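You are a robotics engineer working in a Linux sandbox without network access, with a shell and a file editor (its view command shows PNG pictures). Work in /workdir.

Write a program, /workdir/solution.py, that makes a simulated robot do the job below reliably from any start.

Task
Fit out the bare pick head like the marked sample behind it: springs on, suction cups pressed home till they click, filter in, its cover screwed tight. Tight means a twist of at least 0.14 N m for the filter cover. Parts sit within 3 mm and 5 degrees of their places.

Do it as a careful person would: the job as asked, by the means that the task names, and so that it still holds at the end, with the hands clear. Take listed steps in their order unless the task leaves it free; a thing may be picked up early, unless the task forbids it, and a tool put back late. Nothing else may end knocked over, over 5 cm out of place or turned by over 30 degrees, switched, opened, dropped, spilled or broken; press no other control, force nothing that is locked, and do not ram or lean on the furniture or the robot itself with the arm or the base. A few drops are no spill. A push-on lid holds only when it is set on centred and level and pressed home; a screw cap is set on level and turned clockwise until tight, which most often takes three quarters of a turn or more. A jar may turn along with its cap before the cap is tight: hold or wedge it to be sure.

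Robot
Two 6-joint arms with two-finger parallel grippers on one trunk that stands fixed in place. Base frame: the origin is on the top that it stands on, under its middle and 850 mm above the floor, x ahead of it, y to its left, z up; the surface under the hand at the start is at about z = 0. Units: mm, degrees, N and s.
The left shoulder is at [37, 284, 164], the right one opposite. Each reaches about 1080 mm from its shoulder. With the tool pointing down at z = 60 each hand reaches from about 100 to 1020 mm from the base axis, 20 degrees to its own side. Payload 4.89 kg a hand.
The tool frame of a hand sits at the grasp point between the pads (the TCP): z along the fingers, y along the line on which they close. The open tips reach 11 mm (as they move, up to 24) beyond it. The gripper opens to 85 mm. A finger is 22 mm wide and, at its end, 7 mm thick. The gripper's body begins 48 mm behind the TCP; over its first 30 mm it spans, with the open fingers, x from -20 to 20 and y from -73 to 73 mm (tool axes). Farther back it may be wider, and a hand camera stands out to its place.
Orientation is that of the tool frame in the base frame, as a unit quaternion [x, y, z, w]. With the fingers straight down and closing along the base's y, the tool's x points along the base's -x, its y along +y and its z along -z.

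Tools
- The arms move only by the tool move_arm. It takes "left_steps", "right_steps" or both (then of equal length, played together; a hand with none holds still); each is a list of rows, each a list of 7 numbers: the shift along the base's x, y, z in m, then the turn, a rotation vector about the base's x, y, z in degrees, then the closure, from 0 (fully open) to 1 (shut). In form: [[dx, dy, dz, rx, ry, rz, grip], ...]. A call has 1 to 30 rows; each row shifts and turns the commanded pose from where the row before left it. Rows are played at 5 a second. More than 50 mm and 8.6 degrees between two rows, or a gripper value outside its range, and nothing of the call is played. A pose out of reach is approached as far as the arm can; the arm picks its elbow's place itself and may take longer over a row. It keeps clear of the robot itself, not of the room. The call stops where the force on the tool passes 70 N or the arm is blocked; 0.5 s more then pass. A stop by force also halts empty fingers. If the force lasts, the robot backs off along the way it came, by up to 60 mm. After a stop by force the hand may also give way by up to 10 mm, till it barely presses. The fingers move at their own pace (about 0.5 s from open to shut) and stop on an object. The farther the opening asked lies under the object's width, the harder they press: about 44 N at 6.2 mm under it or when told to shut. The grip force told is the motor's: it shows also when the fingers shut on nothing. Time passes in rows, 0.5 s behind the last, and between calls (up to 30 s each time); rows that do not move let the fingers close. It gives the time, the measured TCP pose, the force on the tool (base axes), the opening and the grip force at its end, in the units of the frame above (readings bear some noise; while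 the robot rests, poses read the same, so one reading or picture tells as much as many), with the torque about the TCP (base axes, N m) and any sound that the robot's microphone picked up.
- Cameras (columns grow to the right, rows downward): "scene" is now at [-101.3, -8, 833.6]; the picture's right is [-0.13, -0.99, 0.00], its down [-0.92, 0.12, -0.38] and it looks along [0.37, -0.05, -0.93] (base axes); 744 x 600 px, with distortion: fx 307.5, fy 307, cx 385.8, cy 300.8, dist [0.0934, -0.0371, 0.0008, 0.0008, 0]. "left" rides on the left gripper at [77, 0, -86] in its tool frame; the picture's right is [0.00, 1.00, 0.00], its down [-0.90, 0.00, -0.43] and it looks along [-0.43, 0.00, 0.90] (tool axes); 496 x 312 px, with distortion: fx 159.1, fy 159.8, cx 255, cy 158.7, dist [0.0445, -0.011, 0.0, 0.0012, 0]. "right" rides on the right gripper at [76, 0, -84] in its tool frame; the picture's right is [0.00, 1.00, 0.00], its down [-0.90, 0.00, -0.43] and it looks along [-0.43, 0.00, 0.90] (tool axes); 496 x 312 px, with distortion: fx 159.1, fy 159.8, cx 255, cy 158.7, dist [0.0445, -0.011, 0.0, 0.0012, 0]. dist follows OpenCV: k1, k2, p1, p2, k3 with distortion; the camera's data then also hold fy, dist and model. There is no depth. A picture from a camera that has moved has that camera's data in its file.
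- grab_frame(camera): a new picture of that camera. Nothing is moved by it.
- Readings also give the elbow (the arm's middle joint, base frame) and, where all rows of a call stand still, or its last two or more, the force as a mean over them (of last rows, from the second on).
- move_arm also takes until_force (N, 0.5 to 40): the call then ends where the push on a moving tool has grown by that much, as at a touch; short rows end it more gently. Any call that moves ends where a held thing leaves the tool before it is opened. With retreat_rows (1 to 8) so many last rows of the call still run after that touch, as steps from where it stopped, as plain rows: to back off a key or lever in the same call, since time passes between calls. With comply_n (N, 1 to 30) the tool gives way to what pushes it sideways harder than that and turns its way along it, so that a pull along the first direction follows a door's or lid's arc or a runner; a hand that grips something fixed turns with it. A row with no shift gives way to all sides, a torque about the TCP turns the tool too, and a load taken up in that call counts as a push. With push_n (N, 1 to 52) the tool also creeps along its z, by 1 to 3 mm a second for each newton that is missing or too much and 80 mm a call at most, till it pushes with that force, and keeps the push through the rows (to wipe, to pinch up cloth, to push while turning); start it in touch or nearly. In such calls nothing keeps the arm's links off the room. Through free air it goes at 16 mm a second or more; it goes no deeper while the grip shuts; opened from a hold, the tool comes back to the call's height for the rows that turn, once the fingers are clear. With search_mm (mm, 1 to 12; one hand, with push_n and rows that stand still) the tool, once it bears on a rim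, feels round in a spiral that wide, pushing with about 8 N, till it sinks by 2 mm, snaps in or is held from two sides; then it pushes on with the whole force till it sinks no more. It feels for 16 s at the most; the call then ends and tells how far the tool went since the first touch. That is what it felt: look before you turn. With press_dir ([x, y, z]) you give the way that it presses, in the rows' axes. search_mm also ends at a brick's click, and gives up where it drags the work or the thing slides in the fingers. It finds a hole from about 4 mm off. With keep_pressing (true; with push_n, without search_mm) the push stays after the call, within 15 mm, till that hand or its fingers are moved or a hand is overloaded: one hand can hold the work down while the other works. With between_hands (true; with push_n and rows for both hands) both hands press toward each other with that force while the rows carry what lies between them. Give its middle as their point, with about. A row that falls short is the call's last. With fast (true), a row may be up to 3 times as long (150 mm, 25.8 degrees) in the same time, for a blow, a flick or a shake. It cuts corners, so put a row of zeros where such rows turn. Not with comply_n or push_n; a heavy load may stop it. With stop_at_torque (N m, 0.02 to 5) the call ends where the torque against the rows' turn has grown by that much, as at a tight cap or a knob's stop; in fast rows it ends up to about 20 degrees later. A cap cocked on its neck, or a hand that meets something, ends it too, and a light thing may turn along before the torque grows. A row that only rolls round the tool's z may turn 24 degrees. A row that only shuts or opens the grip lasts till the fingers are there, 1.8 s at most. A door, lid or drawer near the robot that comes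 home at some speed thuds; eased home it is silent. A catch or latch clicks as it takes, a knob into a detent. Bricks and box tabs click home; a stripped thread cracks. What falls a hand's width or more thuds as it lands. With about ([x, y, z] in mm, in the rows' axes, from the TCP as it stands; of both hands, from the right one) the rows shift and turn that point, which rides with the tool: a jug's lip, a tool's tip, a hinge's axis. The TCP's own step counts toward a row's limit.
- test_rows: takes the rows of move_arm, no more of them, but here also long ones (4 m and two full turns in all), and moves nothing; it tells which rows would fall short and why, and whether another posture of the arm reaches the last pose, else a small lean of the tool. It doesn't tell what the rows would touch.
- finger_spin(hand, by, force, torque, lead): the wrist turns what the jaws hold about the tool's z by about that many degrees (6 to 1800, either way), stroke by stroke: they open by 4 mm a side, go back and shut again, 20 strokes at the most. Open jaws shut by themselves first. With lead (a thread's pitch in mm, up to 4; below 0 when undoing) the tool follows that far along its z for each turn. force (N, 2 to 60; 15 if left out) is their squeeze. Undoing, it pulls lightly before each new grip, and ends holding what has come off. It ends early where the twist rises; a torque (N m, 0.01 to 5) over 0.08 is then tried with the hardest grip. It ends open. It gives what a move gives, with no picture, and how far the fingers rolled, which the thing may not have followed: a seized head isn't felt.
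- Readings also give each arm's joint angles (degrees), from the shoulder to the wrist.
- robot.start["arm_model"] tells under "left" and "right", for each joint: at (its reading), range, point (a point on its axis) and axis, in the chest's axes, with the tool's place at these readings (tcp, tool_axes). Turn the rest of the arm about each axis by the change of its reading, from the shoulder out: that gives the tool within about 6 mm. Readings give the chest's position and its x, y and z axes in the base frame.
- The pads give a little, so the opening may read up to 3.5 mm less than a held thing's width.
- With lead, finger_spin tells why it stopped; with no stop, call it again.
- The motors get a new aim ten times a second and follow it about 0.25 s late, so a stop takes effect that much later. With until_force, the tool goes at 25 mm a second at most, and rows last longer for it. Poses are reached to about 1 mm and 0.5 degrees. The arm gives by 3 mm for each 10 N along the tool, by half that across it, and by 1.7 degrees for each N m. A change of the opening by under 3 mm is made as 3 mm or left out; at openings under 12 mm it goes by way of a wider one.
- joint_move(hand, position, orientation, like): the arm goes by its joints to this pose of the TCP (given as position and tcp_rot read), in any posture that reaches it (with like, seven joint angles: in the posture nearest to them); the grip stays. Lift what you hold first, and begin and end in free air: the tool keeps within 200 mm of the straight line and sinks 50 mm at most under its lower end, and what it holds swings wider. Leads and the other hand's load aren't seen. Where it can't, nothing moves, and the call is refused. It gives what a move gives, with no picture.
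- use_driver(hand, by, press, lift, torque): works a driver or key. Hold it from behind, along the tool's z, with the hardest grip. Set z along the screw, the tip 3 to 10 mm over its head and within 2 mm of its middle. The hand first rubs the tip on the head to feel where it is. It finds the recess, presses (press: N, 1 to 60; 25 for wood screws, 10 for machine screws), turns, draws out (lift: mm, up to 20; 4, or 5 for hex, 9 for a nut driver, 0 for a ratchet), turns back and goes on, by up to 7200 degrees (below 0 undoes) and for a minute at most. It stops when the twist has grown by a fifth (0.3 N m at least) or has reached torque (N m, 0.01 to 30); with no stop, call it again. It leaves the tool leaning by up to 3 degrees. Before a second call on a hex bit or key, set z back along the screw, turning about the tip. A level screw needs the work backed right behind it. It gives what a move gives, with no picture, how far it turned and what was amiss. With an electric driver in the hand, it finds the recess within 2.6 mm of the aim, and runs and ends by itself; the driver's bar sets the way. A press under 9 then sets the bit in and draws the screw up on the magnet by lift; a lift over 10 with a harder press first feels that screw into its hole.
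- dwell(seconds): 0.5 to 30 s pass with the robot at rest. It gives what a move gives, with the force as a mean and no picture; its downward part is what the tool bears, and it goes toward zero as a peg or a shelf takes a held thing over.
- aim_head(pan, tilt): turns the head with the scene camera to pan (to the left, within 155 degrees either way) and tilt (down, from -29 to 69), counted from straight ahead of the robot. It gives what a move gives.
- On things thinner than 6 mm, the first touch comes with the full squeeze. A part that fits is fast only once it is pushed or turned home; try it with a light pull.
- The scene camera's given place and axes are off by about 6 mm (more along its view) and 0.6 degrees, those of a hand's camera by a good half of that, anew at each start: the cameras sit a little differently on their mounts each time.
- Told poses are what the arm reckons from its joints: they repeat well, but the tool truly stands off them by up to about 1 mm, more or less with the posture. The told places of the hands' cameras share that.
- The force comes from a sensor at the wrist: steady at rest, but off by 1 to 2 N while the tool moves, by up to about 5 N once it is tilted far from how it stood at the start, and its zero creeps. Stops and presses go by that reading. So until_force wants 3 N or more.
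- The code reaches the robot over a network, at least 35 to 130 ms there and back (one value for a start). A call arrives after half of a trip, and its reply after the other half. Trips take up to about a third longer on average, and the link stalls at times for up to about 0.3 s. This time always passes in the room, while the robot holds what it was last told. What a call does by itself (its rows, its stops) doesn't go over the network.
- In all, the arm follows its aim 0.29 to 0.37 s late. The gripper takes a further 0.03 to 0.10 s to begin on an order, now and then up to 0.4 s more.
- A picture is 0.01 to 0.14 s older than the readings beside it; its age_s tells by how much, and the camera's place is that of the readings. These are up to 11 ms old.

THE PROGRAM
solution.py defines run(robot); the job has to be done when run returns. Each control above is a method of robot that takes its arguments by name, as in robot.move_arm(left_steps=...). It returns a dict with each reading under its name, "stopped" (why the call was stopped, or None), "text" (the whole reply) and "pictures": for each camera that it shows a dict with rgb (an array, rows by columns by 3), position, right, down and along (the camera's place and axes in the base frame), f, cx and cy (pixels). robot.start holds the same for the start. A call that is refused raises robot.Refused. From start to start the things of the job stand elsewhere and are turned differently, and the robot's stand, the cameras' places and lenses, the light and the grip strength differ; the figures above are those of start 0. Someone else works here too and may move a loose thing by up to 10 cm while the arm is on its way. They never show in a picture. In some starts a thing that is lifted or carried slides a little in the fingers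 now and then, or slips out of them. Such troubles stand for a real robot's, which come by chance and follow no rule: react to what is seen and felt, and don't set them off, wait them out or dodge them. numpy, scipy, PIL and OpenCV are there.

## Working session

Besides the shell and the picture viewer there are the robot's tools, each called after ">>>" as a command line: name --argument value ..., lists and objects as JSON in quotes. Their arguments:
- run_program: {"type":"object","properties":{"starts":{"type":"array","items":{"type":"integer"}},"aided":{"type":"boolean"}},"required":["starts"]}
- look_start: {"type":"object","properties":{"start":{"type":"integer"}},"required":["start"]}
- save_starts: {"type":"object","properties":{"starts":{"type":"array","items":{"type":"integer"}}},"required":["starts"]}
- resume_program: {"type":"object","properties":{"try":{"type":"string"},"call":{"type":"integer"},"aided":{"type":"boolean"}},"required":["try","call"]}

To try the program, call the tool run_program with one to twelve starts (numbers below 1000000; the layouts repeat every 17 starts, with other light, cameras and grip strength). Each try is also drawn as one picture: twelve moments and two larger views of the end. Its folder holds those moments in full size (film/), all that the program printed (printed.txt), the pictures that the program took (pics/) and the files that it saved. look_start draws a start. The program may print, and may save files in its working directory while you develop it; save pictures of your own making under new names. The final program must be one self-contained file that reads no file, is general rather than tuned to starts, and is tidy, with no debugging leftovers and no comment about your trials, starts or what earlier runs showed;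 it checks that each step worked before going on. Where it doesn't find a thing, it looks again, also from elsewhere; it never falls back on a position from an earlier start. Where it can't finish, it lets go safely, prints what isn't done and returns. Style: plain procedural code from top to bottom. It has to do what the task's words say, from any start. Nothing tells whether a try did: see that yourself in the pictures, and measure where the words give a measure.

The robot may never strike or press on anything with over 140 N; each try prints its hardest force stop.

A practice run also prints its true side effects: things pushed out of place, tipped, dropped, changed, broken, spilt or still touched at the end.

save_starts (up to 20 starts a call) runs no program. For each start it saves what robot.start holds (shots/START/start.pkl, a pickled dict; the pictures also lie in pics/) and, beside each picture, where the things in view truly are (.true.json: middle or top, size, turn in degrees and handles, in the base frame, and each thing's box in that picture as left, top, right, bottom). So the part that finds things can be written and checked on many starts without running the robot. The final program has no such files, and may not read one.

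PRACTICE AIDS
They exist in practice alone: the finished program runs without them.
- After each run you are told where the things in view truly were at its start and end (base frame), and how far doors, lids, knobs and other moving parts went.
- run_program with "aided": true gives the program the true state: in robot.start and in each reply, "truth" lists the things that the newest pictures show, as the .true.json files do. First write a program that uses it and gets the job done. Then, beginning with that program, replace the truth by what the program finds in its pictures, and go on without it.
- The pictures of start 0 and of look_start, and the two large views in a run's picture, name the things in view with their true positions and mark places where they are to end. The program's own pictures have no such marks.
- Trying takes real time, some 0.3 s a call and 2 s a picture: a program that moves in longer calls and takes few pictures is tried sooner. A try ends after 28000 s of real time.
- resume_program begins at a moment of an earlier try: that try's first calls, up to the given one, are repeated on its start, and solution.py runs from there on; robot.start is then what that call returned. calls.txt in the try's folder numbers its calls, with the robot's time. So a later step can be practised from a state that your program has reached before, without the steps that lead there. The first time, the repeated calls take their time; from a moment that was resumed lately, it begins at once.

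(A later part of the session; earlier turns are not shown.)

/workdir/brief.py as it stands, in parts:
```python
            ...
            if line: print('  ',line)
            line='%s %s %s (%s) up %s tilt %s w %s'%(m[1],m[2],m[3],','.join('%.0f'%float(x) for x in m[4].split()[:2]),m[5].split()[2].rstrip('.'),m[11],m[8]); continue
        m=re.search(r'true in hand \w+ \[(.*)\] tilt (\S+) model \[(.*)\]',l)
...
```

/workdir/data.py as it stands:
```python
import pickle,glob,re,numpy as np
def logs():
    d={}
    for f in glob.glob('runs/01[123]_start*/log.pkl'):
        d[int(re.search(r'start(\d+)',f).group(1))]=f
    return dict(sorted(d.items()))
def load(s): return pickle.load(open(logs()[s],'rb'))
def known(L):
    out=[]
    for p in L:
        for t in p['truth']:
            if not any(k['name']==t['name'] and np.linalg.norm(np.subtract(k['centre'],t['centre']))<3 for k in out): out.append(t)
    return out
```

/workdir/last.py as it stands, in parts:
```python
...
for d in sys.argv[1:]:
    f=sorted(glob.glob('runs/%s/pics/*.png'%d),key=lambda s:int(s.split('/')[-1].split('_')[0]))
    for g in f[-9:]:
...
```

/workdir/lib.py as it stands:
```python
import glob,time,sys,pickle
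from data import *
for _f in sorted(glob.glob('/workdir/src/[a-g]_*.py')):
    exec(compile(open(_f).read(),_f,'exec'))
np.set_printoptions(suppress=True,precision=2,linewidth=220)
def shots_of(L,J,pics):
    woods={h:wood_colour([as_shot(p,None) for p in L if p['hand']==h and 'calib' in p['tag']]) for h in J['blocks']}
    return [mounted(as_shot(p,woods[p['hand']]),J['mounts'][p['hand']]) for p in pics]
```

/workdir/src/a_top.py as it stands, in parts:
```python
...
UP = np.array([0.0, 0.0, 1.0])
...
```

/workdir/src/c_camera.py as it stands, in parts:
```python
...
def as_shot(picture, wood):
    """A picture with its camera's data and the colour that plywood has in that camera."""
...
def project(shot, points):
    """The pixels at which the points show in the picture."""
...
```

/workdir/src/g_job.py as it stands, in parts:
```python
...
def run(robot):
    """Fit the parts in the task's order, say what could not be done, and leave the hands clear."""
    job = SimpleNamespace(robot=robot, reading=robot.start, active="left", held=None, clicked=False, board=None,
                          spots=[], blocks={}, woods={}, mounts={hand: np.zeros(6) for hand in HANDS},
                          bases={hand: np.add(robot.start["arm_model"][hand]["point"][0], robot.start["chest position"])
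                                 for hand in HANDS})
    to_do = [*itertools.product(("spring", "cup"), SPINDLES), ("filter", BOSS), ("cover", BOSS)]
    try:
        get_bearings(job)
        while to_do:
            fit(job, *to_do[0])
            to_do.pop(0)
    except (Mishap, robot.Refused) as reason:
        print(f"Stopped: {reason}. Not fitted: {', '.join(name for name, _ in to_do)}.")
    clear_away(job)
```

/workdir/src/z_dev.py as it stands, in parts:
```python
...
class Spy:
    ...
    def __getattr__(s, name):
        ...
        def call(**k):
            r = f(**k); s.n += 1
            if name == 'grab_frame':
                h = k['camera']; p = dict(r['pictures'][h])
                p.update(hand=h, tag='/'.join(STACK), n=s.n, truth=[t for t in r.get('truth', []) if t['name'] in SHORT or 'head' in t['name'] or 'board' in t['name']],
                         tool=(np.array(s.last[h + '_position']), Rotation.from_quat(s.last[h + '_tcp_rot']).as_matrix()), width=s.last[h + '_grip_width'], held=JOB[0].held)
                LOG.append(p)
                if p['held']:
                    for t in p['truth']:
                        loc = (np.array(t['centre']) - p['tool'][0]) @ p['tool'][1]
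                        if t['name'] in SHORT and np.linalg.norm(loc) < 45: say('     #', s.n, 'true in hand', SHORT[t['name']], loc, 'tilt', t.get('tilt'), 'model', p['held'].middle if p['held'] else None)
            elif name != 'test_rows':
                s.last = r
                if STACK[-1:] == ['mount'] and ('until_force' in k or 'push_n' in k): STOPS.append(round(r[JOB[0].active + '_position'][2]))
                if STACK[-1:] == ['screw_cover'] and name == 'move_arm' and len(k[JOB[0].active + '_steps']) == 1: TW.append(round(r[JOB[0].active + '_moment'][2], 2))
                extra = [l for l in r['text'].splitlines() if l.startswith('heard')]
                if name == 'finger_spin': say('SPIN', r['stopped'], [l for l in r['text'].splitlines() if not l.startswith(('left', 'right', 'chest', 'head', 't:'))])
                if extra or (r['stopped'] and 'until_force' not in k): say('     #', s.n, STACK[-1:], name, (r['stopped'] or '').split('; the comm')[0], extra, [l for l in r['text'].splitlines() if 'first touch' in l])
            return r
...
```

View /workdir/view/a.png

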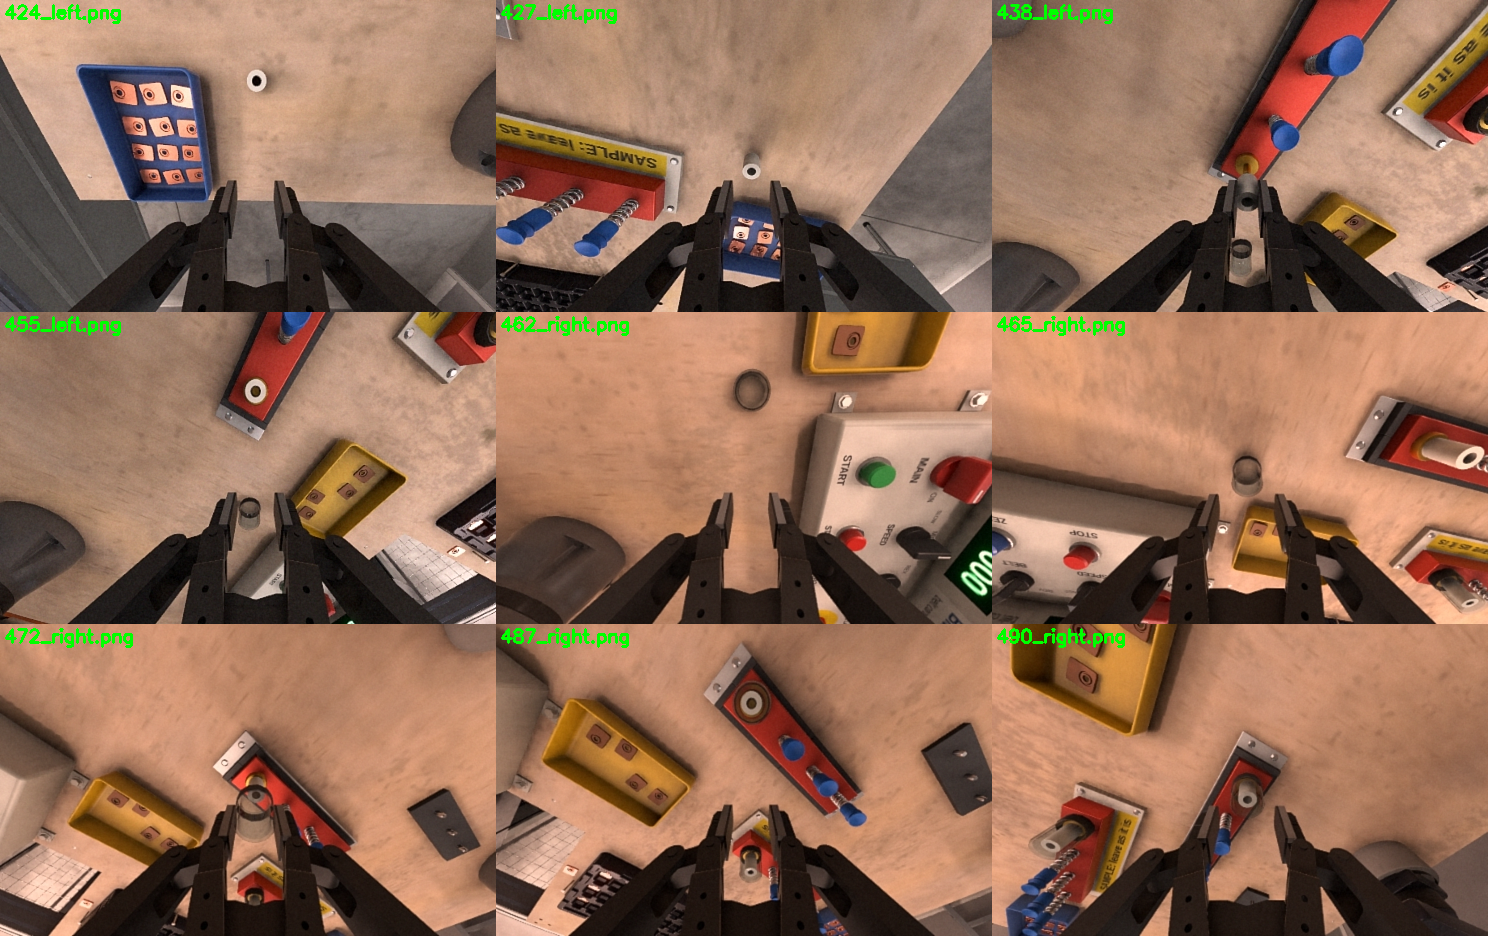

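>>> run_program --starts '[111,112,113,114,115,116,117,118]'

```text
start 111: the program ran to its end; ended at 612 s after 395 calls; force stops 0; side effects: none; picture: runs/063_start111/film.png
truly, at the start (base frame, mm): spindle spring middle [303.0, 339.0, 23.0], turned -21.0 degrees; spindle spring middle [310.0, 292.0, 23.0], turned -104.0 degrees; spindle spring middle [299.0, 248.0, 23.0], turned -104.0 degrees; filter cartridge middle [154.0, 132.0, 13.0], turned -140.0 degrees; suction cup middle [179.0, -7.0, 10.0], turned -94.0 degrees; suction cup middle [191.0, -197.0, 10.0], turned -68.0 degrees; suction cup middle [190.0, -115.0, 10.0], turned -111.0 degrees; filter cover middle [283.0, -167.0, 19.0], turned -100.0 degrees; copper contact middle [440.0, 471.0, 5.0], turned 86.0 degrees; copper contact middle [440.0, 440.0, 5.0], turned -92.0 degrees; copper contact middle [440.0, 503.0, 5.0], turned -84.0 degrees; copper contact middle [440.0, 406.0, 5.0], turned 81.0 degrees; blue parts tray middle [470.0, 455.0, 14.0], turned -90.0 degrees; copper contact middle [470.0, 471.0, 5.0], turned 85.0 degrees; copper contact middle [470.0, 439.0, 5.0], turned -81.0 degrees; copper contact middle [470.0, 506.0, 5.0], turned -80.0 degrees
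truly, at the end (base frame, mm): spindle spring middle [275.0, 75.0, 43.0], turned -96.0 degrees; spindle spring middle [275.0, 24.0, 43.0], turned 121.0 degrees; spindle spring middle [275.0, 128.0, 43.0], turned -150.0 degrees; filter cartridge middle [274.0, -29.0, 48.0], turned -157.0 degrees; suction cup middle [275.0, 76.0, 68.0], turned -111.0 degrees; suction cup middle [275.0, 128.0, 68.0], turned -47.0 degrees; suction cup middle [275.0, 24.0, 68.0], turned -104.0 degrees; filter cover middle [275.0, -28.0, 48.0], turned -80.0 degrees; parts scale tare button middle [394.0, -945.0, 19.0], slid to -0.0 (shut 0.0, open 2.0); parts scale middle [480.0, -890.0, 9.0], turned -90.0 degrees
truly, parts that move: start button slides from 0 (shut) to 4 (open) mm: -0 at the start, -0 to -0 on the way, -0 at the end; main switch turns from 0 (shut) to 90 (open) degrees: 90 at the start, 90 to 90 on the way, 90 at the end; stop button slides from 0 (shut) to 4 (open) mm: -0 at the start, -0 to -0 on the way, -0 at the end; speed dial turns from -60 (shut) to 60 (open) degrees: 0 at the start, 0 to 0 on the way, 0 at the end; zero button slides from 0 (shut) to 4 (open) mm: -0 at the start, -0 to -0 on the way, -0 at the end; direction switch turns from -45 (shut) to 45 (open) degrees: 45 at the start, 45 to 45 on the way, 45 at the end; emergency stop slides from 0 (shut) to 8 (open) mm: 0 at the start, 0 to 0 on the way, 0 at the end; hood lamp switch turns from 0 (shut) to 90 (open) degrees: 90 at the start, 90 to 90 on the way, 90 at the end

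start 112: the program ran to its end; ended at 608 s after 409 calls; force stops 0; side effects: none; picture: runs/063_start112/film.png
truly, at the start (base frame, mm): spindle spring middle [203.0, 246.0, 15.0], turned -108.0 degrees; spindle spring middle [290.0, 269.0, 23.0], turned -90.0 degrees; spindle spring middle [289.0, 224.0, 23.0], turned -90.0 degrees; filter cartridge middle [51.0, 109.0, 13.0], turned 48.0 degrees; suction cup middle [348.0, -201.0, 10.0], turned -104.0 degrees; suction cup middle [91.0, -106.0, 10.0], turned 2.0 degrees; suction cup middle [271.0, -241.0, 10.0], turned -127.0 degrees; filter cover middle [352.0, -147.0, 19.0], turned -65.0 degrees; main switch middle [528.0, -295.0, 66.0], turned to 90.0 degrees (shut 0.0, open 90.0); start button middle [462.0, -295.0, 62.0], slid to -0.0 (shut 0.0, open 4.0); speed dial middle [528.0, -375.0, 66.0], turned to 0.0 degrees (shut -60.0, open 60.0); stop button middle [462.0, -375.0, 62.0], slid to -0.0 (shut 0.0, open 4.0); direction switch middle [528.0, -455.0, 66.0], turned to 45.0 degrees (shut -45.0, open 45.0); zero button middle [462.0, -455.0, 62.0], slid to -0.0 (shut 0.0, open 4.0); tarnished contact middle [438.0, -189.0, 5.0], turned 86.0 degrees; yellow rework tray middle [450.0, -140.0, 14.0], turned -90.0 degrees
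truly, at the end (base frame, mm): spindle spring middle [275.0, -26.0, 43.0], turned -19.0 degrees; spindle spring middle [275.0, 77.0, 43.0], turned -150.0 degrees; spindle spring middle [275.0, 25.0, 43.0], turned -135.0 degrees; filter cartridge middle [274.0, -79.0, 48.0], turned 2.0 degrees; suction cup middle [275.0, -26.0, 68.0], turned -120.0 degrees; suction cup middle [275.0, 26.0, 68.0], turned -103.0 degrees; suction cup middle [275.0, 78.0, 68.0], turned -92.0 degrees; filter cover middle [275.0, -78.0, 47.0], turned -56.0 degrees; emergency stop middle [460.0, -560.0, 78.0], slid to 0.0 (shut 0.0, open 8.0); parts scale tare button middle [394.0, -995.0, 19.0], slid to -0.0 (shut 0.0, open 2.0)
truly, parts that move: main switch turns from 0 (shut) to 90 (open) degrees: 90 at the start, 90 to 90 on the way, 90 at the end; start button slides from 0 (shut) to 4 (open) mm: -0 at the start, -0 to -0 on the way, -0 at the end; speed dial turns from -60 (shut) to 60 (open) degrees: 0 at the start, 0 to 0 on the way, 0 at the end; stop button slides from 0 (shut) to 4 (open) mm: -0 at the start, -0 to -0 on the way, -0 at the end; direction switch turns from -45 (shut) to 45 (open) degrees: 45 at the start, 45 to 45 on the way, 45 at the end; zero button slides from 0 (shut) to 4 (open) mm: -0 at the start, -0 to -0 on the way, -0 at the end; emergency stop slides from 0 (shut) to 8 (open) mm: 0 at the start, 0 to 0 on the way, 0 at the end; hood lamp switch turns from 0 (shut) to 90 (open) degrees: 90 at the start, 90 to 90 on the way, 90 at the end
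the cover is no longer where it was; trying again

start 113: the program ran to its end; ended at 752 s after 462 calls; force stops 0; side effects: none; picture: runs/063_start113/film.png
truly, at the start (base frame, mm): spindle spring middle [239.0, 421.0, 7.0], turned 28.0 degrees; spindle spring middle [271.0, 335.0, 23.0], turned -60.0 degrees; spindle spring middle [294.0, 296.0, 23.0], turned -60.0 degrees; filter cartridge middle [83.0, 265.0, 13.0], turned 22.0 degrees; suction cup middle [197.0, 33.0, 10.0], turned -53.0 degrees; suction cup middle [334.0, -179.0, 10.0], turned -81.0 degrees; suction cup middle [93.0, -142.0, 10.0], turned 44.0 degrees; filter cover middle [292.0, -114.0, 19.0], turned -112.0 degrees; copper contact middle [440.0, 490.0, 5.0], turned -92.0 degrees; copper contact middle [440.0, 456.0, 5.0], turned 81.0 degrees; copper contact middle [440.0, 521.0, 5.0], turned 86.0 degrees; blue parts tray middle [470.0, 505.0, 14.0], turned -90.0 degrees; copper contact middle [470.0, 489.0, 5.0], turned -81.0 degrees; copper contact middle [470.0, 454.0, 5.0], turned 97.0 degrees; copper contact middle [470.0, 521.0, 5.0], turned 85.0 degrees; copper contact middle [440.0, 553.0, 5.0], turned -84.0 degrees
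truly, at the end (base frame, mm): spindle spring middle [275.0, 73.0, 43.0], turned -139.0 degrees; spindle spring middle [275.0, 125.0, 43.0], turned -148.0 degrees; spindle spring middle [275.0, 177.0, 43.0], turned -119.0 degrees; filter cartridge middle [275.0, 21.0, 48.0], turned 24.0 degrees; suction cup middle [275.0, 126.0, 68.0], turned -47.0 degrees; suction cup middle [275.0, 178.0, 68.0], turned -47.0 degrees; suction cup middle [275.0, 74.0, 68.0], turned -46.0 degrees; filter cover middle [275.0, 22.0, 48.0], turned -90.0 degrees; parts scale tare button middle [394.0, -895.0, 19.0], slid to -0.0 (shut 0.0, open 2.0); steel parts dish middle [260.0, -1040.0, 21.0], turned -90.0 degrees; parts scale middle [480.0, -840.0, 9.0], turned -90.0 degrees
truly, parts that move: start button slides from 0 (shut) to 4 (open) mm: -0 at the start, -0 to -0 on the way, -0 at the end; stop button slides from 0 (shut) to 4 (open) mm: -0 at the start, -0 to -0 on the way, -0 at the end; main switch turns from 0 (shut) to 90 (open) degrees: 90 at the start, 90 to 90 on the way, 90 at the end; speed dial turns from -60 (shut) to 60 (open) degrees: 0 at the start, 0 to 0 on the way, 0 at the end; zero button slides from 0 (shut) to 4 (open) mm: -0 at the start, -0 to -0 on the way, -0 at the end; emergency stop slides from 0 (shut) to 8 (open) mm: 0 at the start, 0 to 0 on the way, 0 at the end; direction switch turns from -45 (shut) to 45 (open) degrees: 45 at the start, 45 to 45 on the way, 45 at the end; hood lamp switch turns from 0 (shut) to 90 (open) degrees: 90 at the start, 90 to 90 on the way, 90 at the end
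the cup is no longer where it was; trying again

start 114: the program ran to its end; ended at 535 s after 344 calls; force stops 0; side effects: none; picture: runs/063_start114/film.png
truly, at the start (base frame, mm): spindle spring middle [277.0, 654.0, 15.0], turned -159.0 degrees; spindle spring middle [269.0, 541.0, 23.0], turned -82.0 degrees; spindle spring middle [338.0, 392.0, 15.0], turned 104.0 degrees; filter cartridge middle [123.0, 685.0, 13.0], turned -32.0 degrees; suction cup middle [355.0, 229.0, 10.0], turned -175.0 degrees; suction cup middle [364.0, 120.0, 10.0], turned -115.0 degrees; suction cup middle [110.0, 4.0, 10.0], turned 95.0 degrees; filter cover middle [362.0, 45.0, 19.0], turned -145.0 degrees; start button middle [462.0, 5.0, 62.0], slid to -0.0 (shut 0.0, open 4.0); main switch middle [528.0, 5.0, 66.0], turned to 90.0 degrees (shut 0.0, open 90.0); stop button middle [462.0, -75.0, 62.0], slid to -0.0 (shut 0.0, open 4.0); speed dial middle [528.0, -75.0, 66.0], turned to 0.0 degrees (shut -60.0, open 60.0); zero button middle [462.0, -155.0, 62.0], slid to -0.0 (shut 0.0, open 4.0); direction switch middle [528.0, -155.0, 66.0], turned to 45.0 degrees (shut -45.0, open 45.0); tarnished contact middle [438.0, 111.0, 5.0], turned 86.0 degrees; copper contact middle [440.0, 753.0, 5.0], turned -84.0 degrees
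truly, at the end (base frame, mm): spindle spring middle [275.0, 327.0, 43.0], turned -174.0 degrees; spindle spring middle [275.0, 379.0, 43.0], turned -83.0 degrees; spindle spring middle [275.0, 275.0, 43.0], turned 14.0 degrees; filter cartridge middle [275.0, 223.0, 48.0], turned 160.0 degrees; suction cup middle [275.0, 274.0, 68.0], turned 135.0 degrees; suction cup middle [275.0, 326.0, 68.0], turned -90.0 degrees; suction cup middle [275.0, 378.0, 68.0], turned -52.0 degrees; filter cover middle [275.0, 222.0, 47.0], turned -156.0 degrees; steel parts dish middle [260.0, -840.0, 21.0], turned -90.0 degrees; parts scale tare button middle [394.0, -695.0, 19.0], slid to -0.0 (shut 0.0, open 2.0); peg board middle [269.0, 541.0, 9.0], turned -82.0 degrees
truly, parts that move: start button slides from 0 (shut) to 4 (open) mm: -0 at the start, -0 to -0 on the way, -0 at the end; main switch turns from 0 (shut) to 90 (open) degrees: 90 at the start, 90 to 90 on the way, 90 at the end; stop button slides from 0 (shut) to 4 (open) mm: -0 at the start, -0 to -0 on the way, -0 at the end; speed dial turns from -60 (shut) to 60 (open) degrees: 0 at the start, 0 to 0 on the way, 0 at the end; zero button slides from 0 (shut) to 4 (open) mm: -0 at the start, -0 to -0 on the way, -0 at the end; direction switch turns from -45 (shut) to 45 (open) degrees: 45 at the start, 45 to 45 on the way, 45 at the end; parts scale tare button slides from 0 (shut) to 2 (open) mm: -0 at the start, -0 to -0 on the way, -0 at the end; emergency stop slides from 0 (shut) to 8 (open) mm: 0 at the start, 0 to 0 on the way, 0 at the end

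start 115: the program ran to its end; ended at 595 s after 381 calls; force stops 0; side effects: none; picture: runs/063_start115/film.png
truly, at the start (base frame, mm): spindle spring middle [83.0, 246.0, 23.0], turned -54.0 degrees; spindle spring middle [121.0, 222.0, 23.0], turned 21.0 degrees; spindle spring middle [149.0, 157.0, 23.0], turned 46.0 degrees; filter cartridge middle [243.0, 254.0, 13.0], turned 32.0 degrees; suction cup middle [151.0, -6.0, 10.0], turned -87.0 degrees; suction cup middle [99.0, -58.0, 10.0], turned -81.0 degrees; suction cup middle [128.0, -220.0, 10.0], turned 144.0 degrees; filter cover middle [340.0, -44.0, 19.0], turned 48.0 degrees; tarnished contact middle [465.0, 9.0, 5.0], turned -95.0 degrees; tarnished contact middle [465.0, -25.0, 5.0], turned 80.0 degrees; yellow rework tray middle [450.0, -40.0, 14.0], turned -90.0 degrees; tarnished contact middle [430.0, -57.0, 5.0], turned -90.0 degrees; tarnished contact middle [438.0, -89.0, 5.0], turned 86.0 degrees; start button middle [462.0, -195.0, 62.0], slid to -0.0 (shut 0.0, open 4.0); main switch middle [528.0, -195.0, 66.0], turned to 90.0 degrees (shut 0.0, open 90.0); copper contact middle [675.0, 31.0, 7.0], turned -91.0 degrees
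truly, at the end (base frame, mm): spindle spring middle [275.0, 74.0, 43.0], turned 79.0 degrees; spindle spring middle [275.0, 126.0, 43.0], turned 68.0 degrees; spindle spring middle [276.0, 178.0, 43.0], turned 29.0 degrees; filter cartridge middle [275.0, 21.0, 48.0], turned 19.0 degrees; suction cup middle [275.0, 74.0, 68.0], turned -83.0 degrees; suction cup middle [275.0, 178.0, 68.0], turned -166.0 degrees; suction cup middle [275.0, 126.0, 68.0], turned 167.0 degrees; filter cover middle [275.0, 22.0, 47.0], turned 96.0 degrees; parts scale tare button middle [394.0, -895.0, 19.0], slid to -0.0 (shut 0.0, open 2.0); steel parts dish middle [260.0, -1040.0, 21.0], turned -90.0 degrees; parts scale middle [480.0, -840.0, 9.0], turned -90.0 degrees
truly, parts that move: start button slides from 0 (shut) to 4 (open) mm: -0 at the start, -0 to -0 on the way, -0 at the end; main switch turns from 0 (shut) to 90 (open) degrees: 90 at the start, 90 to 90 on the way, 90 at the end; stop button slides from 0 (shut) to 4 (open) mm: -0 at the start, -0 to -0 on the way, -0 at the end; speed dial turns from -60 (shut) to 60 (open) degrees: 0 at the start, 0 to 0 on the way, 0 at the end; zero button slides from 0 (shut) to 4 (open) mm: -0 at the start, -0 to -0 on the way, -0 at the end; emergency stop slides from 0 (shut) to 8 (open) mm: 0 at the start, 0 to 0 on the way, 0 at the end; direction switch turns from -45 (shut) to 45 (open) degrees: 45 at the start, 45 to 45 on the way, 45 at the end; hood lamp switch turns from 0 (shut) to 90 (open) degrees: 90 at the start, 90 to 90 on the way, 90 at the end

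start 116: the program ran to its end; ended at 549 s after 364 calls; force stops 0; side effects: none; picture: runs/063_start116/film.png
truly, at the start (base frame, mm): spindle spring middle [172.0, 270.0, 23.0], turned -123.0 degrees; spindle spring middle [148.0, 232.0, 23.0], turned -123.0 degrees; spindle spring middle [166.0, 90.0, 15.0], turned -158.0 degrees; filter cartridge middle [193.0, 44.0, 13.0], turned 63.0 degrees; suction cup middle [135.0, -126.0, 10.0], turned -115.0 degrees; suction cup middle [125.0, -192.0, 10.0], turned -119.0 degrees; suction cup middle [248.0, -331.0, 10.0], turned -106.0 degrees; filter cover middle [304.0, -260.0, 19.0], turned 117.0 degrees; main switch middle [528.0, -295.0, 66.0], turned to 90.0 degrees (shut 0.0, open 90.0); start button middle [462.0, -295.0, 62.0], slid to -0.0 (shut 0.0, open 4.0); speed dial middle [528.0, -375.0, 66.0], turned to 0.0 degrees (shut -60.0, open 60.0); stop button middle [462.0, -375.0, 62.0], slid to -0.0 (shut 0.0, open 4.0); tarnished contact middle [438.0, -189.0, 5.0], turned 86.0 degrees; yellow rework tray middle [450.0, -140.0, 14.0], turned -90.0 degrees; tarnished contact middle [430.0, -157.0, 5.0], turned -90.0 degrees; tarnished contact middle [465.0, -125.0, 5.0], turned 80.0 degrees
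truly, at the end (base frame, mm): spindle spring middle [275.0, 78.0, 43.0], turned -109.0 degrees; spindle spring middle [275.0, -26.0, 43.0], turned 175.0 degrees; filter cartridge middle [275.0, -78.0, 48.0], turned 48.0 degrees; suction cup middle [275.0, 78.0, 68.0], turned -118.0 degrees; suction cup middle [275.0, 26.0, 68.0], turned -120.0 degrees; suction cup middle [275.0, -26.0, 68.0], turned -31.0 degrees; filter cover middle [275.0, -78.0, 47.0], turned 148.0 degrees; emergency stop middle [460.0, -560.0, 78.0], slid to 0.0 (shut 0.0, open 8.0); parts scale tare button middle [394.0, -995.0, 19.0], slid to -0.0 (shut 0.0, open 2.0)
truly, parts that move: main switch turns from 0 (shut) to 90 (open) degrees: 90 at the start, 90 to 90 on the way, 90 at the end; start button slides from 0 (shut) to 4 (open) mm: -0 at the start, -0 to -0 on the way, -0 at the end; speed dial turns from -60 (shut) to 60 (open) degrees: 0 at the start, 0 to 0 on the way, 0 at the end; stop button slides from 0 (shut) to 4 (open) mm: -0 at the start, -0 to -0 on the way, -0 at the end; emergency stop slides from 0 (shut) to 8 (open) mm: 0 at the start, 0 to 0 on the way, 0 at the end; zero button slides from 0 (shut) to 4 (open) mm: -0 at the start, -0 to -0 on the way, -0 at the end; direction switch turns from -45 (shut) to 45 (open) degrees: 45 at the start, 45 to 45 on the way, 45 at the end; hood lamp switch turns from 0 (shut) to 90 (open) degrees: 90 at the start, 90 to 90 on the way, 90 at the end

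start 117: the program ran to its end; ended at 695 s after 441 calls; force stops 0; side effects: none; picture: runs/063_start117/film.png
truly, at the start (base frame, mm): spindle spring middle [202.0, 300.0, 23.0], turned -74.0 degrees; spindle spring middle [214.0, 257.0, 23.0], turned -74.0 degrees; spindle spring middle [248.0, 197.0, 23.0], turned -111.0 degrees; filter cartridge middle [113.0, 80.0, 13.0], turned -54.0 degrees; suction cup middle [161.0, -201.0, 10.0], turned -95.0 degrees; suction cup middle [276.0, -282.0, 10.0], turned -61.0 degrees; suction cup middle [332.0, -337.0, 10.0], turned 34.0 degrees; filter cover middle [178.0, -101.0, 19.0], turned -66.0 degrees; main switch middle [528.0, -295.0, 66.0], turned to 90.0 degrees (shut 0.0, open 90.0); start button middle [462.0, -295.0, 62.0], slid to -0.0 (shut 0.0, open 4.0); speed dial middle [528.0, -375.0, 66.0], turned to 0.0 degrees (shut -60.0, open 60.0); copper contact middle [500.0, 354.0, 5.0], turned 81.0 degrees; copper contact middle [470.0, 354.0, 5.0], turned 97.0 degrees; stop button middle [462.0, -375.0, 62.0], slid to -0.0 (shut 0.0, open 4.0); copper contact middle [440.0, 356.0, 5.0], turned 81.0 degrees; copper contact middle [500.0, 388.0, 5.0], turned -95.0 degrees
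truly, at the end (base frame, mm): spindle spring middle [275.0, -27.0, 43.0], turned 139.0 degrees; filter cartridge middle [275.0, -78.0, 48.0], turned -22.0 degrees; suction cup middle [275.0, -26.0, 68.0], turned -66.0 degrees; suction cup middle [275.0, 26.0, 68.0], turned -29.0 degrees; suction cup middle [275.0, 78.0, 68.0], turned 89.0 degrees; filter cover middle [275.0, -78.0, 47.0], turned -52.0 degrees; emergency stop middle [460.0, -560.0, 78.0], slid to 0.0 (shut 0.0, open 8.0); parts scale tare button middle [394.0, -995.0, 19.0], slid to -0.0 (shut 0.0, open 2.0)
truly, parts that move: main switch turns from 0 (shut) to 90 (open) degrees: 90 at the start, 90 to 90 on the way, 90 at the end; start button slides from 0 (shut) to 4 (open) mm: -0 at the start, -0 to -0 on the way, -0 at the end; speed dial turns from -60 (shut) to 60 (open) degrees: 0 at the start, 0 to 0 on the way, 0 at the end; stop button slides from 0 (shut) to 4 (open) mm: -0 at the start, -0 to -0 on the way, -0 at the end; emergency stop slides from 0 (shut) to 8 (open) mm: 0 at the start, 0 to 0 on the way, 0 at the end; zero button slides from 0 (shut) to 4 (open) mm: -0 at the start, -0 to -0 on the way, -0 at the end; direction switch turns from -45 (shut) to 45 (open) degrees: 45 at the start, 45 to 45 on the way, 45 at the end; hood lamp switch turns from 0 (shut) to 90 (open) degrees: 90 at the start, 90 to 90 on the way, 90 at the end
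the cup is not in the fingers; trying again

start 118: the program ran to its end; ended at 757 s after 478 calls; force stops 0; side effects: none; picture: runs/063_start118/film.png
truly, at the start (base frame, mm): spindle spring middle [306.0, 283.0, 15.0], turned 60.0 degrees; spindle spring middle [189.0, 198.0, 23.0], turned 106.0 degrees; spindle spring middle [208.0, 145.0, 7.0], turned 173.0 degrees; suction cup middle [162.0, -79.0, 10.0], turned -67.0 degrees; suction cup middle [253.0, -189.0, 10.0], turned -104.0 degrees; filter cover middle [287.0, -243.0, 19.0], turned -109.0 degrees; speed dial middle [478.0, -375.0, 66.0], turned to 0.0 degrees (shut -60.0, open 60.0); main switch middle [478.0, -295.0, 66.0], turned to 90.0 degrees (shut 0.0, open 90.0); direction switch middle [478.0, -455.0, 66.0], turned to 45.0 degrees (shut -45.0, open 45.0); copper contact middle [450.0, 354.0, 5.0], turned 81.0 degrees; copper contact middle [420.0, 354.0, 5.0], turned 97.0 degrees; copper contact middle [450.0, 388.0, 5.0], turned -95.0 degrees; copper contact middle [390.0, 356.0, 5.0], turned 81.0 degrees; stop button middle [412.0, -375.0, 62.0], slid to -0.0 (shut 0.0, open 4.0); start button middle [412.0, -295.0, 62.0], slid to -0.0 (shut 0.0, open 4.0); copper contact middle [420.0, 389.0, 5.0], turned -81.0 degrees
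truly, at the end (base frame, mm): spindle spring middle [225.0, 26.0, 43.0], turned 1.0 degrees; spindle spring middle [224.0, -26.0, 43.0], turned -9.0 degrees; filter cartridge middle [224.0, -78.0, 48.0], turned -26.0 degrees; suction cup middle [225.0, 78.0, 68.0], turned -15.0 degrees; suction cup middle [225.0, 26.0, 68.0], turned -29.0 degrees; suction cup middle [225.0, -26.0, 68.0], turned -46.0 degrees; filter cover middle [225.0, -78.0, 48.0], turned -73.0 degrees; emergency stop middle [410.0, -560.0, 78.0], slid to 0.0 (shut 0.0, open 8.0); parts scale tare button middle [344.0, -995.0, 19.0], slid to -0.0 (shut 0.0, open 2.0); parts scale middle [430.0, -940.0, 9.0], turned -90.0 degrees; hood lamp switch middle [478.0, -560.0, 66.0], turned to 90.0 degrees (shut 0.0, open 90.0)
truly, parts that move: speed dial turns from -60 (shut) to 60 (open) degrees: 0 at the start, 0 to 0 on the way, 0 at the end; main switch turns from 0 (shut) to 90 (open) degrees: 90 at the start, 90 to 90 on the way, 90 at the end; direction switch turns from -45 (shut) to 45 (open) degrees: 45 at the start, 45 to 45 on the way, 45 at the end; stop button slides from 0 (shut) to 4 (open) mm: -0 at the start, -0 to -0 on the way, -0 at the end; start button slides from 0 (shut) to 4 (open) mm: -0 at the start, -0 to -0 on the way, -0 at the end; emergency stop slides from 0 (shut) to 8 (open) mm: 0 at the start, 0 to 0 on the way, 0 at the end; parts scale tare button slides from 0 (shut) to 2 (open) mm: -0 at the start, -0 to -0 on the way, -0 at the end; hood lamp switch turns from 0 (shut) to 90 (open) degrees: 90 at the start, 90 to 90 on the way, 90 at the end
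the filter is not in the fingers; trying again
```

```bash
cd /workdir; ls runs/063_start116/pics | tail -3; python - <<'E'
import glob,json,cv2,numpy as np
from lib import *
rows=[]
for d,hx,hy in (('063_start116',275,0),('063_start117',275,0),('063_start118',225,0)):
    f=sorted(glob.glob('runs/%s/pics/*.png'%d),key=lambda s:int(s.split('/')[-1].split('_')[0]))[-14:]
    shots=[]
    for g in f:
        j=json.load(open(g[:-4]+'.json')); j['rgb']=cv2.imread(g)[...,::-1]; shots.append((g,as_shot(j,None)))
    row=[]
    for a in (78,26,-26):
        c=np.array([hx,hy+a,45.]); best=None
        for g,s in shots[-9:]:
            px=project(s,np.array([c,c+25*UP,c-15*UP]))
            ok=(px[:,0]>10).all() and (px[:,0]<486).all() and (px[:,1]>5).all() and (px[:,1]<np.where(abs(px[:,0]-255)<60,165,205)).all()
            L=np.linalg.norm(px[1]-px[2])
            if ok and (best is None or L>best[0]): best=(L,g,s,px[0])
        L,g,s,px=best
        im=cv2.resize(cv2.getRectSubPix(s.rgb,(110,80),tuple(map(float,px))),None,fx=4,fy=4,interpolation=cv2.INTER_CUBIC)
        im=np.ascontiguousarray(np.uint8(np.clip(im,0,1)*255)[...,::-1]); cv2.putText(im,'%s %+d %s'%(d[4:],a,g.split('/')[-1]),(4,18),0,0.6,(0,255,0),2); row.append(im)
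    rows.append(np.hstack(row))
cv2.imwrite('view/a.png',np.vstack(rows))
E
```

```text
383_right.png
386_right.json
386_right.png
```

View /workdir/view/a.png

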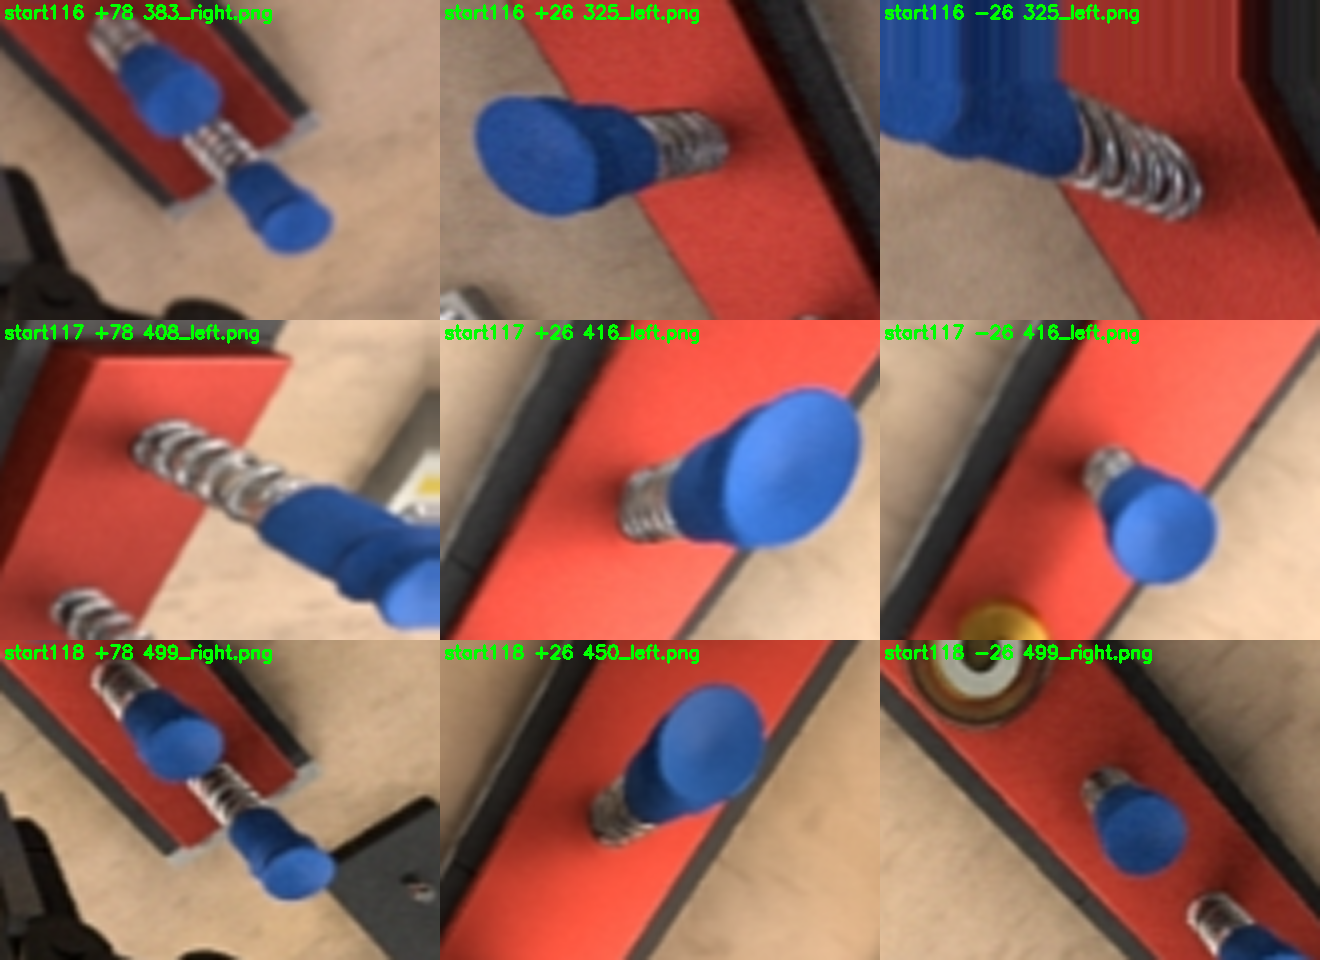

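```bash
cd /workdir; cat > ev.py <<'E'
# ev.py runs... : for unaided runs, the picture before a failed pick and the part's next inspection
import sys,glob,json,cv2,numpy as np
from lib import *
rows=[]
for d in sys.argv[1:]:
    C=[l.split() for l in open('runs/%s/calls.txt'%d) if l[0].isdigit()]
    f=sorted(glob.glob('runs/%s/pics/*.png'%d),key=lambda s:int(s.split('/')[-1].split('_')[0]))
    f=[g for g in f if not g.split('/')[-1].startswith('000')]
    J=[json.load(open(g[:-4]+'.json')) for g in f]
    G=[c for c in C if c[3]=='grab_frame']
    z=np.array([j['position'][2] for j in J]); hi=(z>270)
    starts=[i for i in range(1,len(z)-3) if hi[i:i+3].all() and not hi[i-1]]
    for i in starts[1:]:
        if i<40: continue
        n0=int(G[i-2][0]); n1=int(G[i-1][0])
        print(d,'pick picture',f[i-2].split('/')[-1],'then',[(c[3][:4],round(float(c[1])-float(b[1]),1)) for b,c in zip(C,C[1:]) if n0<int(c[0])<=n1])
        k=i
        while k<len(z) and hi[k]: k+=1
        row=[]
        for g in [f[i-3],f[i-2]]+f[k:k+2]:
            im=cv2.imread(g)[:220,70:440].copy(); j=json.load(open(g[:-4]+'.json')); cv2.putText(im,'%s %s %s'%(d[9:],g.split('/')[-1][:3],np.round(j['position'][:2])),(4,18),0,0.55,(0,255,0),2); row.append(im)
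        rows.append(np.hstack(row))
cv2.imwrite('view/a.png',np.vstack(rows))
E
python ev.py 062_start102 062_start103 062_start105 063_start117 063_start118
```

```text
062_start102 pick picture 267_right.png then [('move', 1.0), ('move', 4.2), ('move', 1.2), ('move', 1.1), ('move', 1.6), ('move', 1.4), ('test', 0.0), ('move', 2.3), ('test', 0.2), ('move', 1.8), ('grab', 0.1)]
062_start103 pick picture 231_right.png then [('move', 0.9), ('move', 0.9), ('move', 4.1), ('move', 1.4), ('move', 1.1), ('move', 1.5), ('move', 1.3), ('test', 0.1), ('move', 2.3), ('test', 0.2), ('move', 1.7), ('grab', 0.1)]
062_start105 pick picture 245_right.png then [('move', 1.0), ('move', 1.0), ('move', 4.2), ('move', 1.1), ('move', 1.4), ('move', 1.6), ('move', 1.4), ('test', 0.1), ('move', 2.3), ('test', 0.3), ('move', 2.0), ('grab', 0.0)]
063_start117 pick picture 283_right.png then [('move', 4.1), ('move', 1.1), ('move', 1.1), ('move', 1.4), ('move', 1.3), ('test', 0.1), ('move', 3.2), ('test', 0.2), ('move', 1.7), ('grab', 0.1)]
063_start118 pick picture 377_left.png then [('move', 4.3), ('move', 1.2), ('move', 1.2), ('move', 1.6), ('move', 1.4), ('test', 0.1), ('move', 3.9), ('test', 0.2), ('move', 2.0), ('grab', 0.1)]
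```

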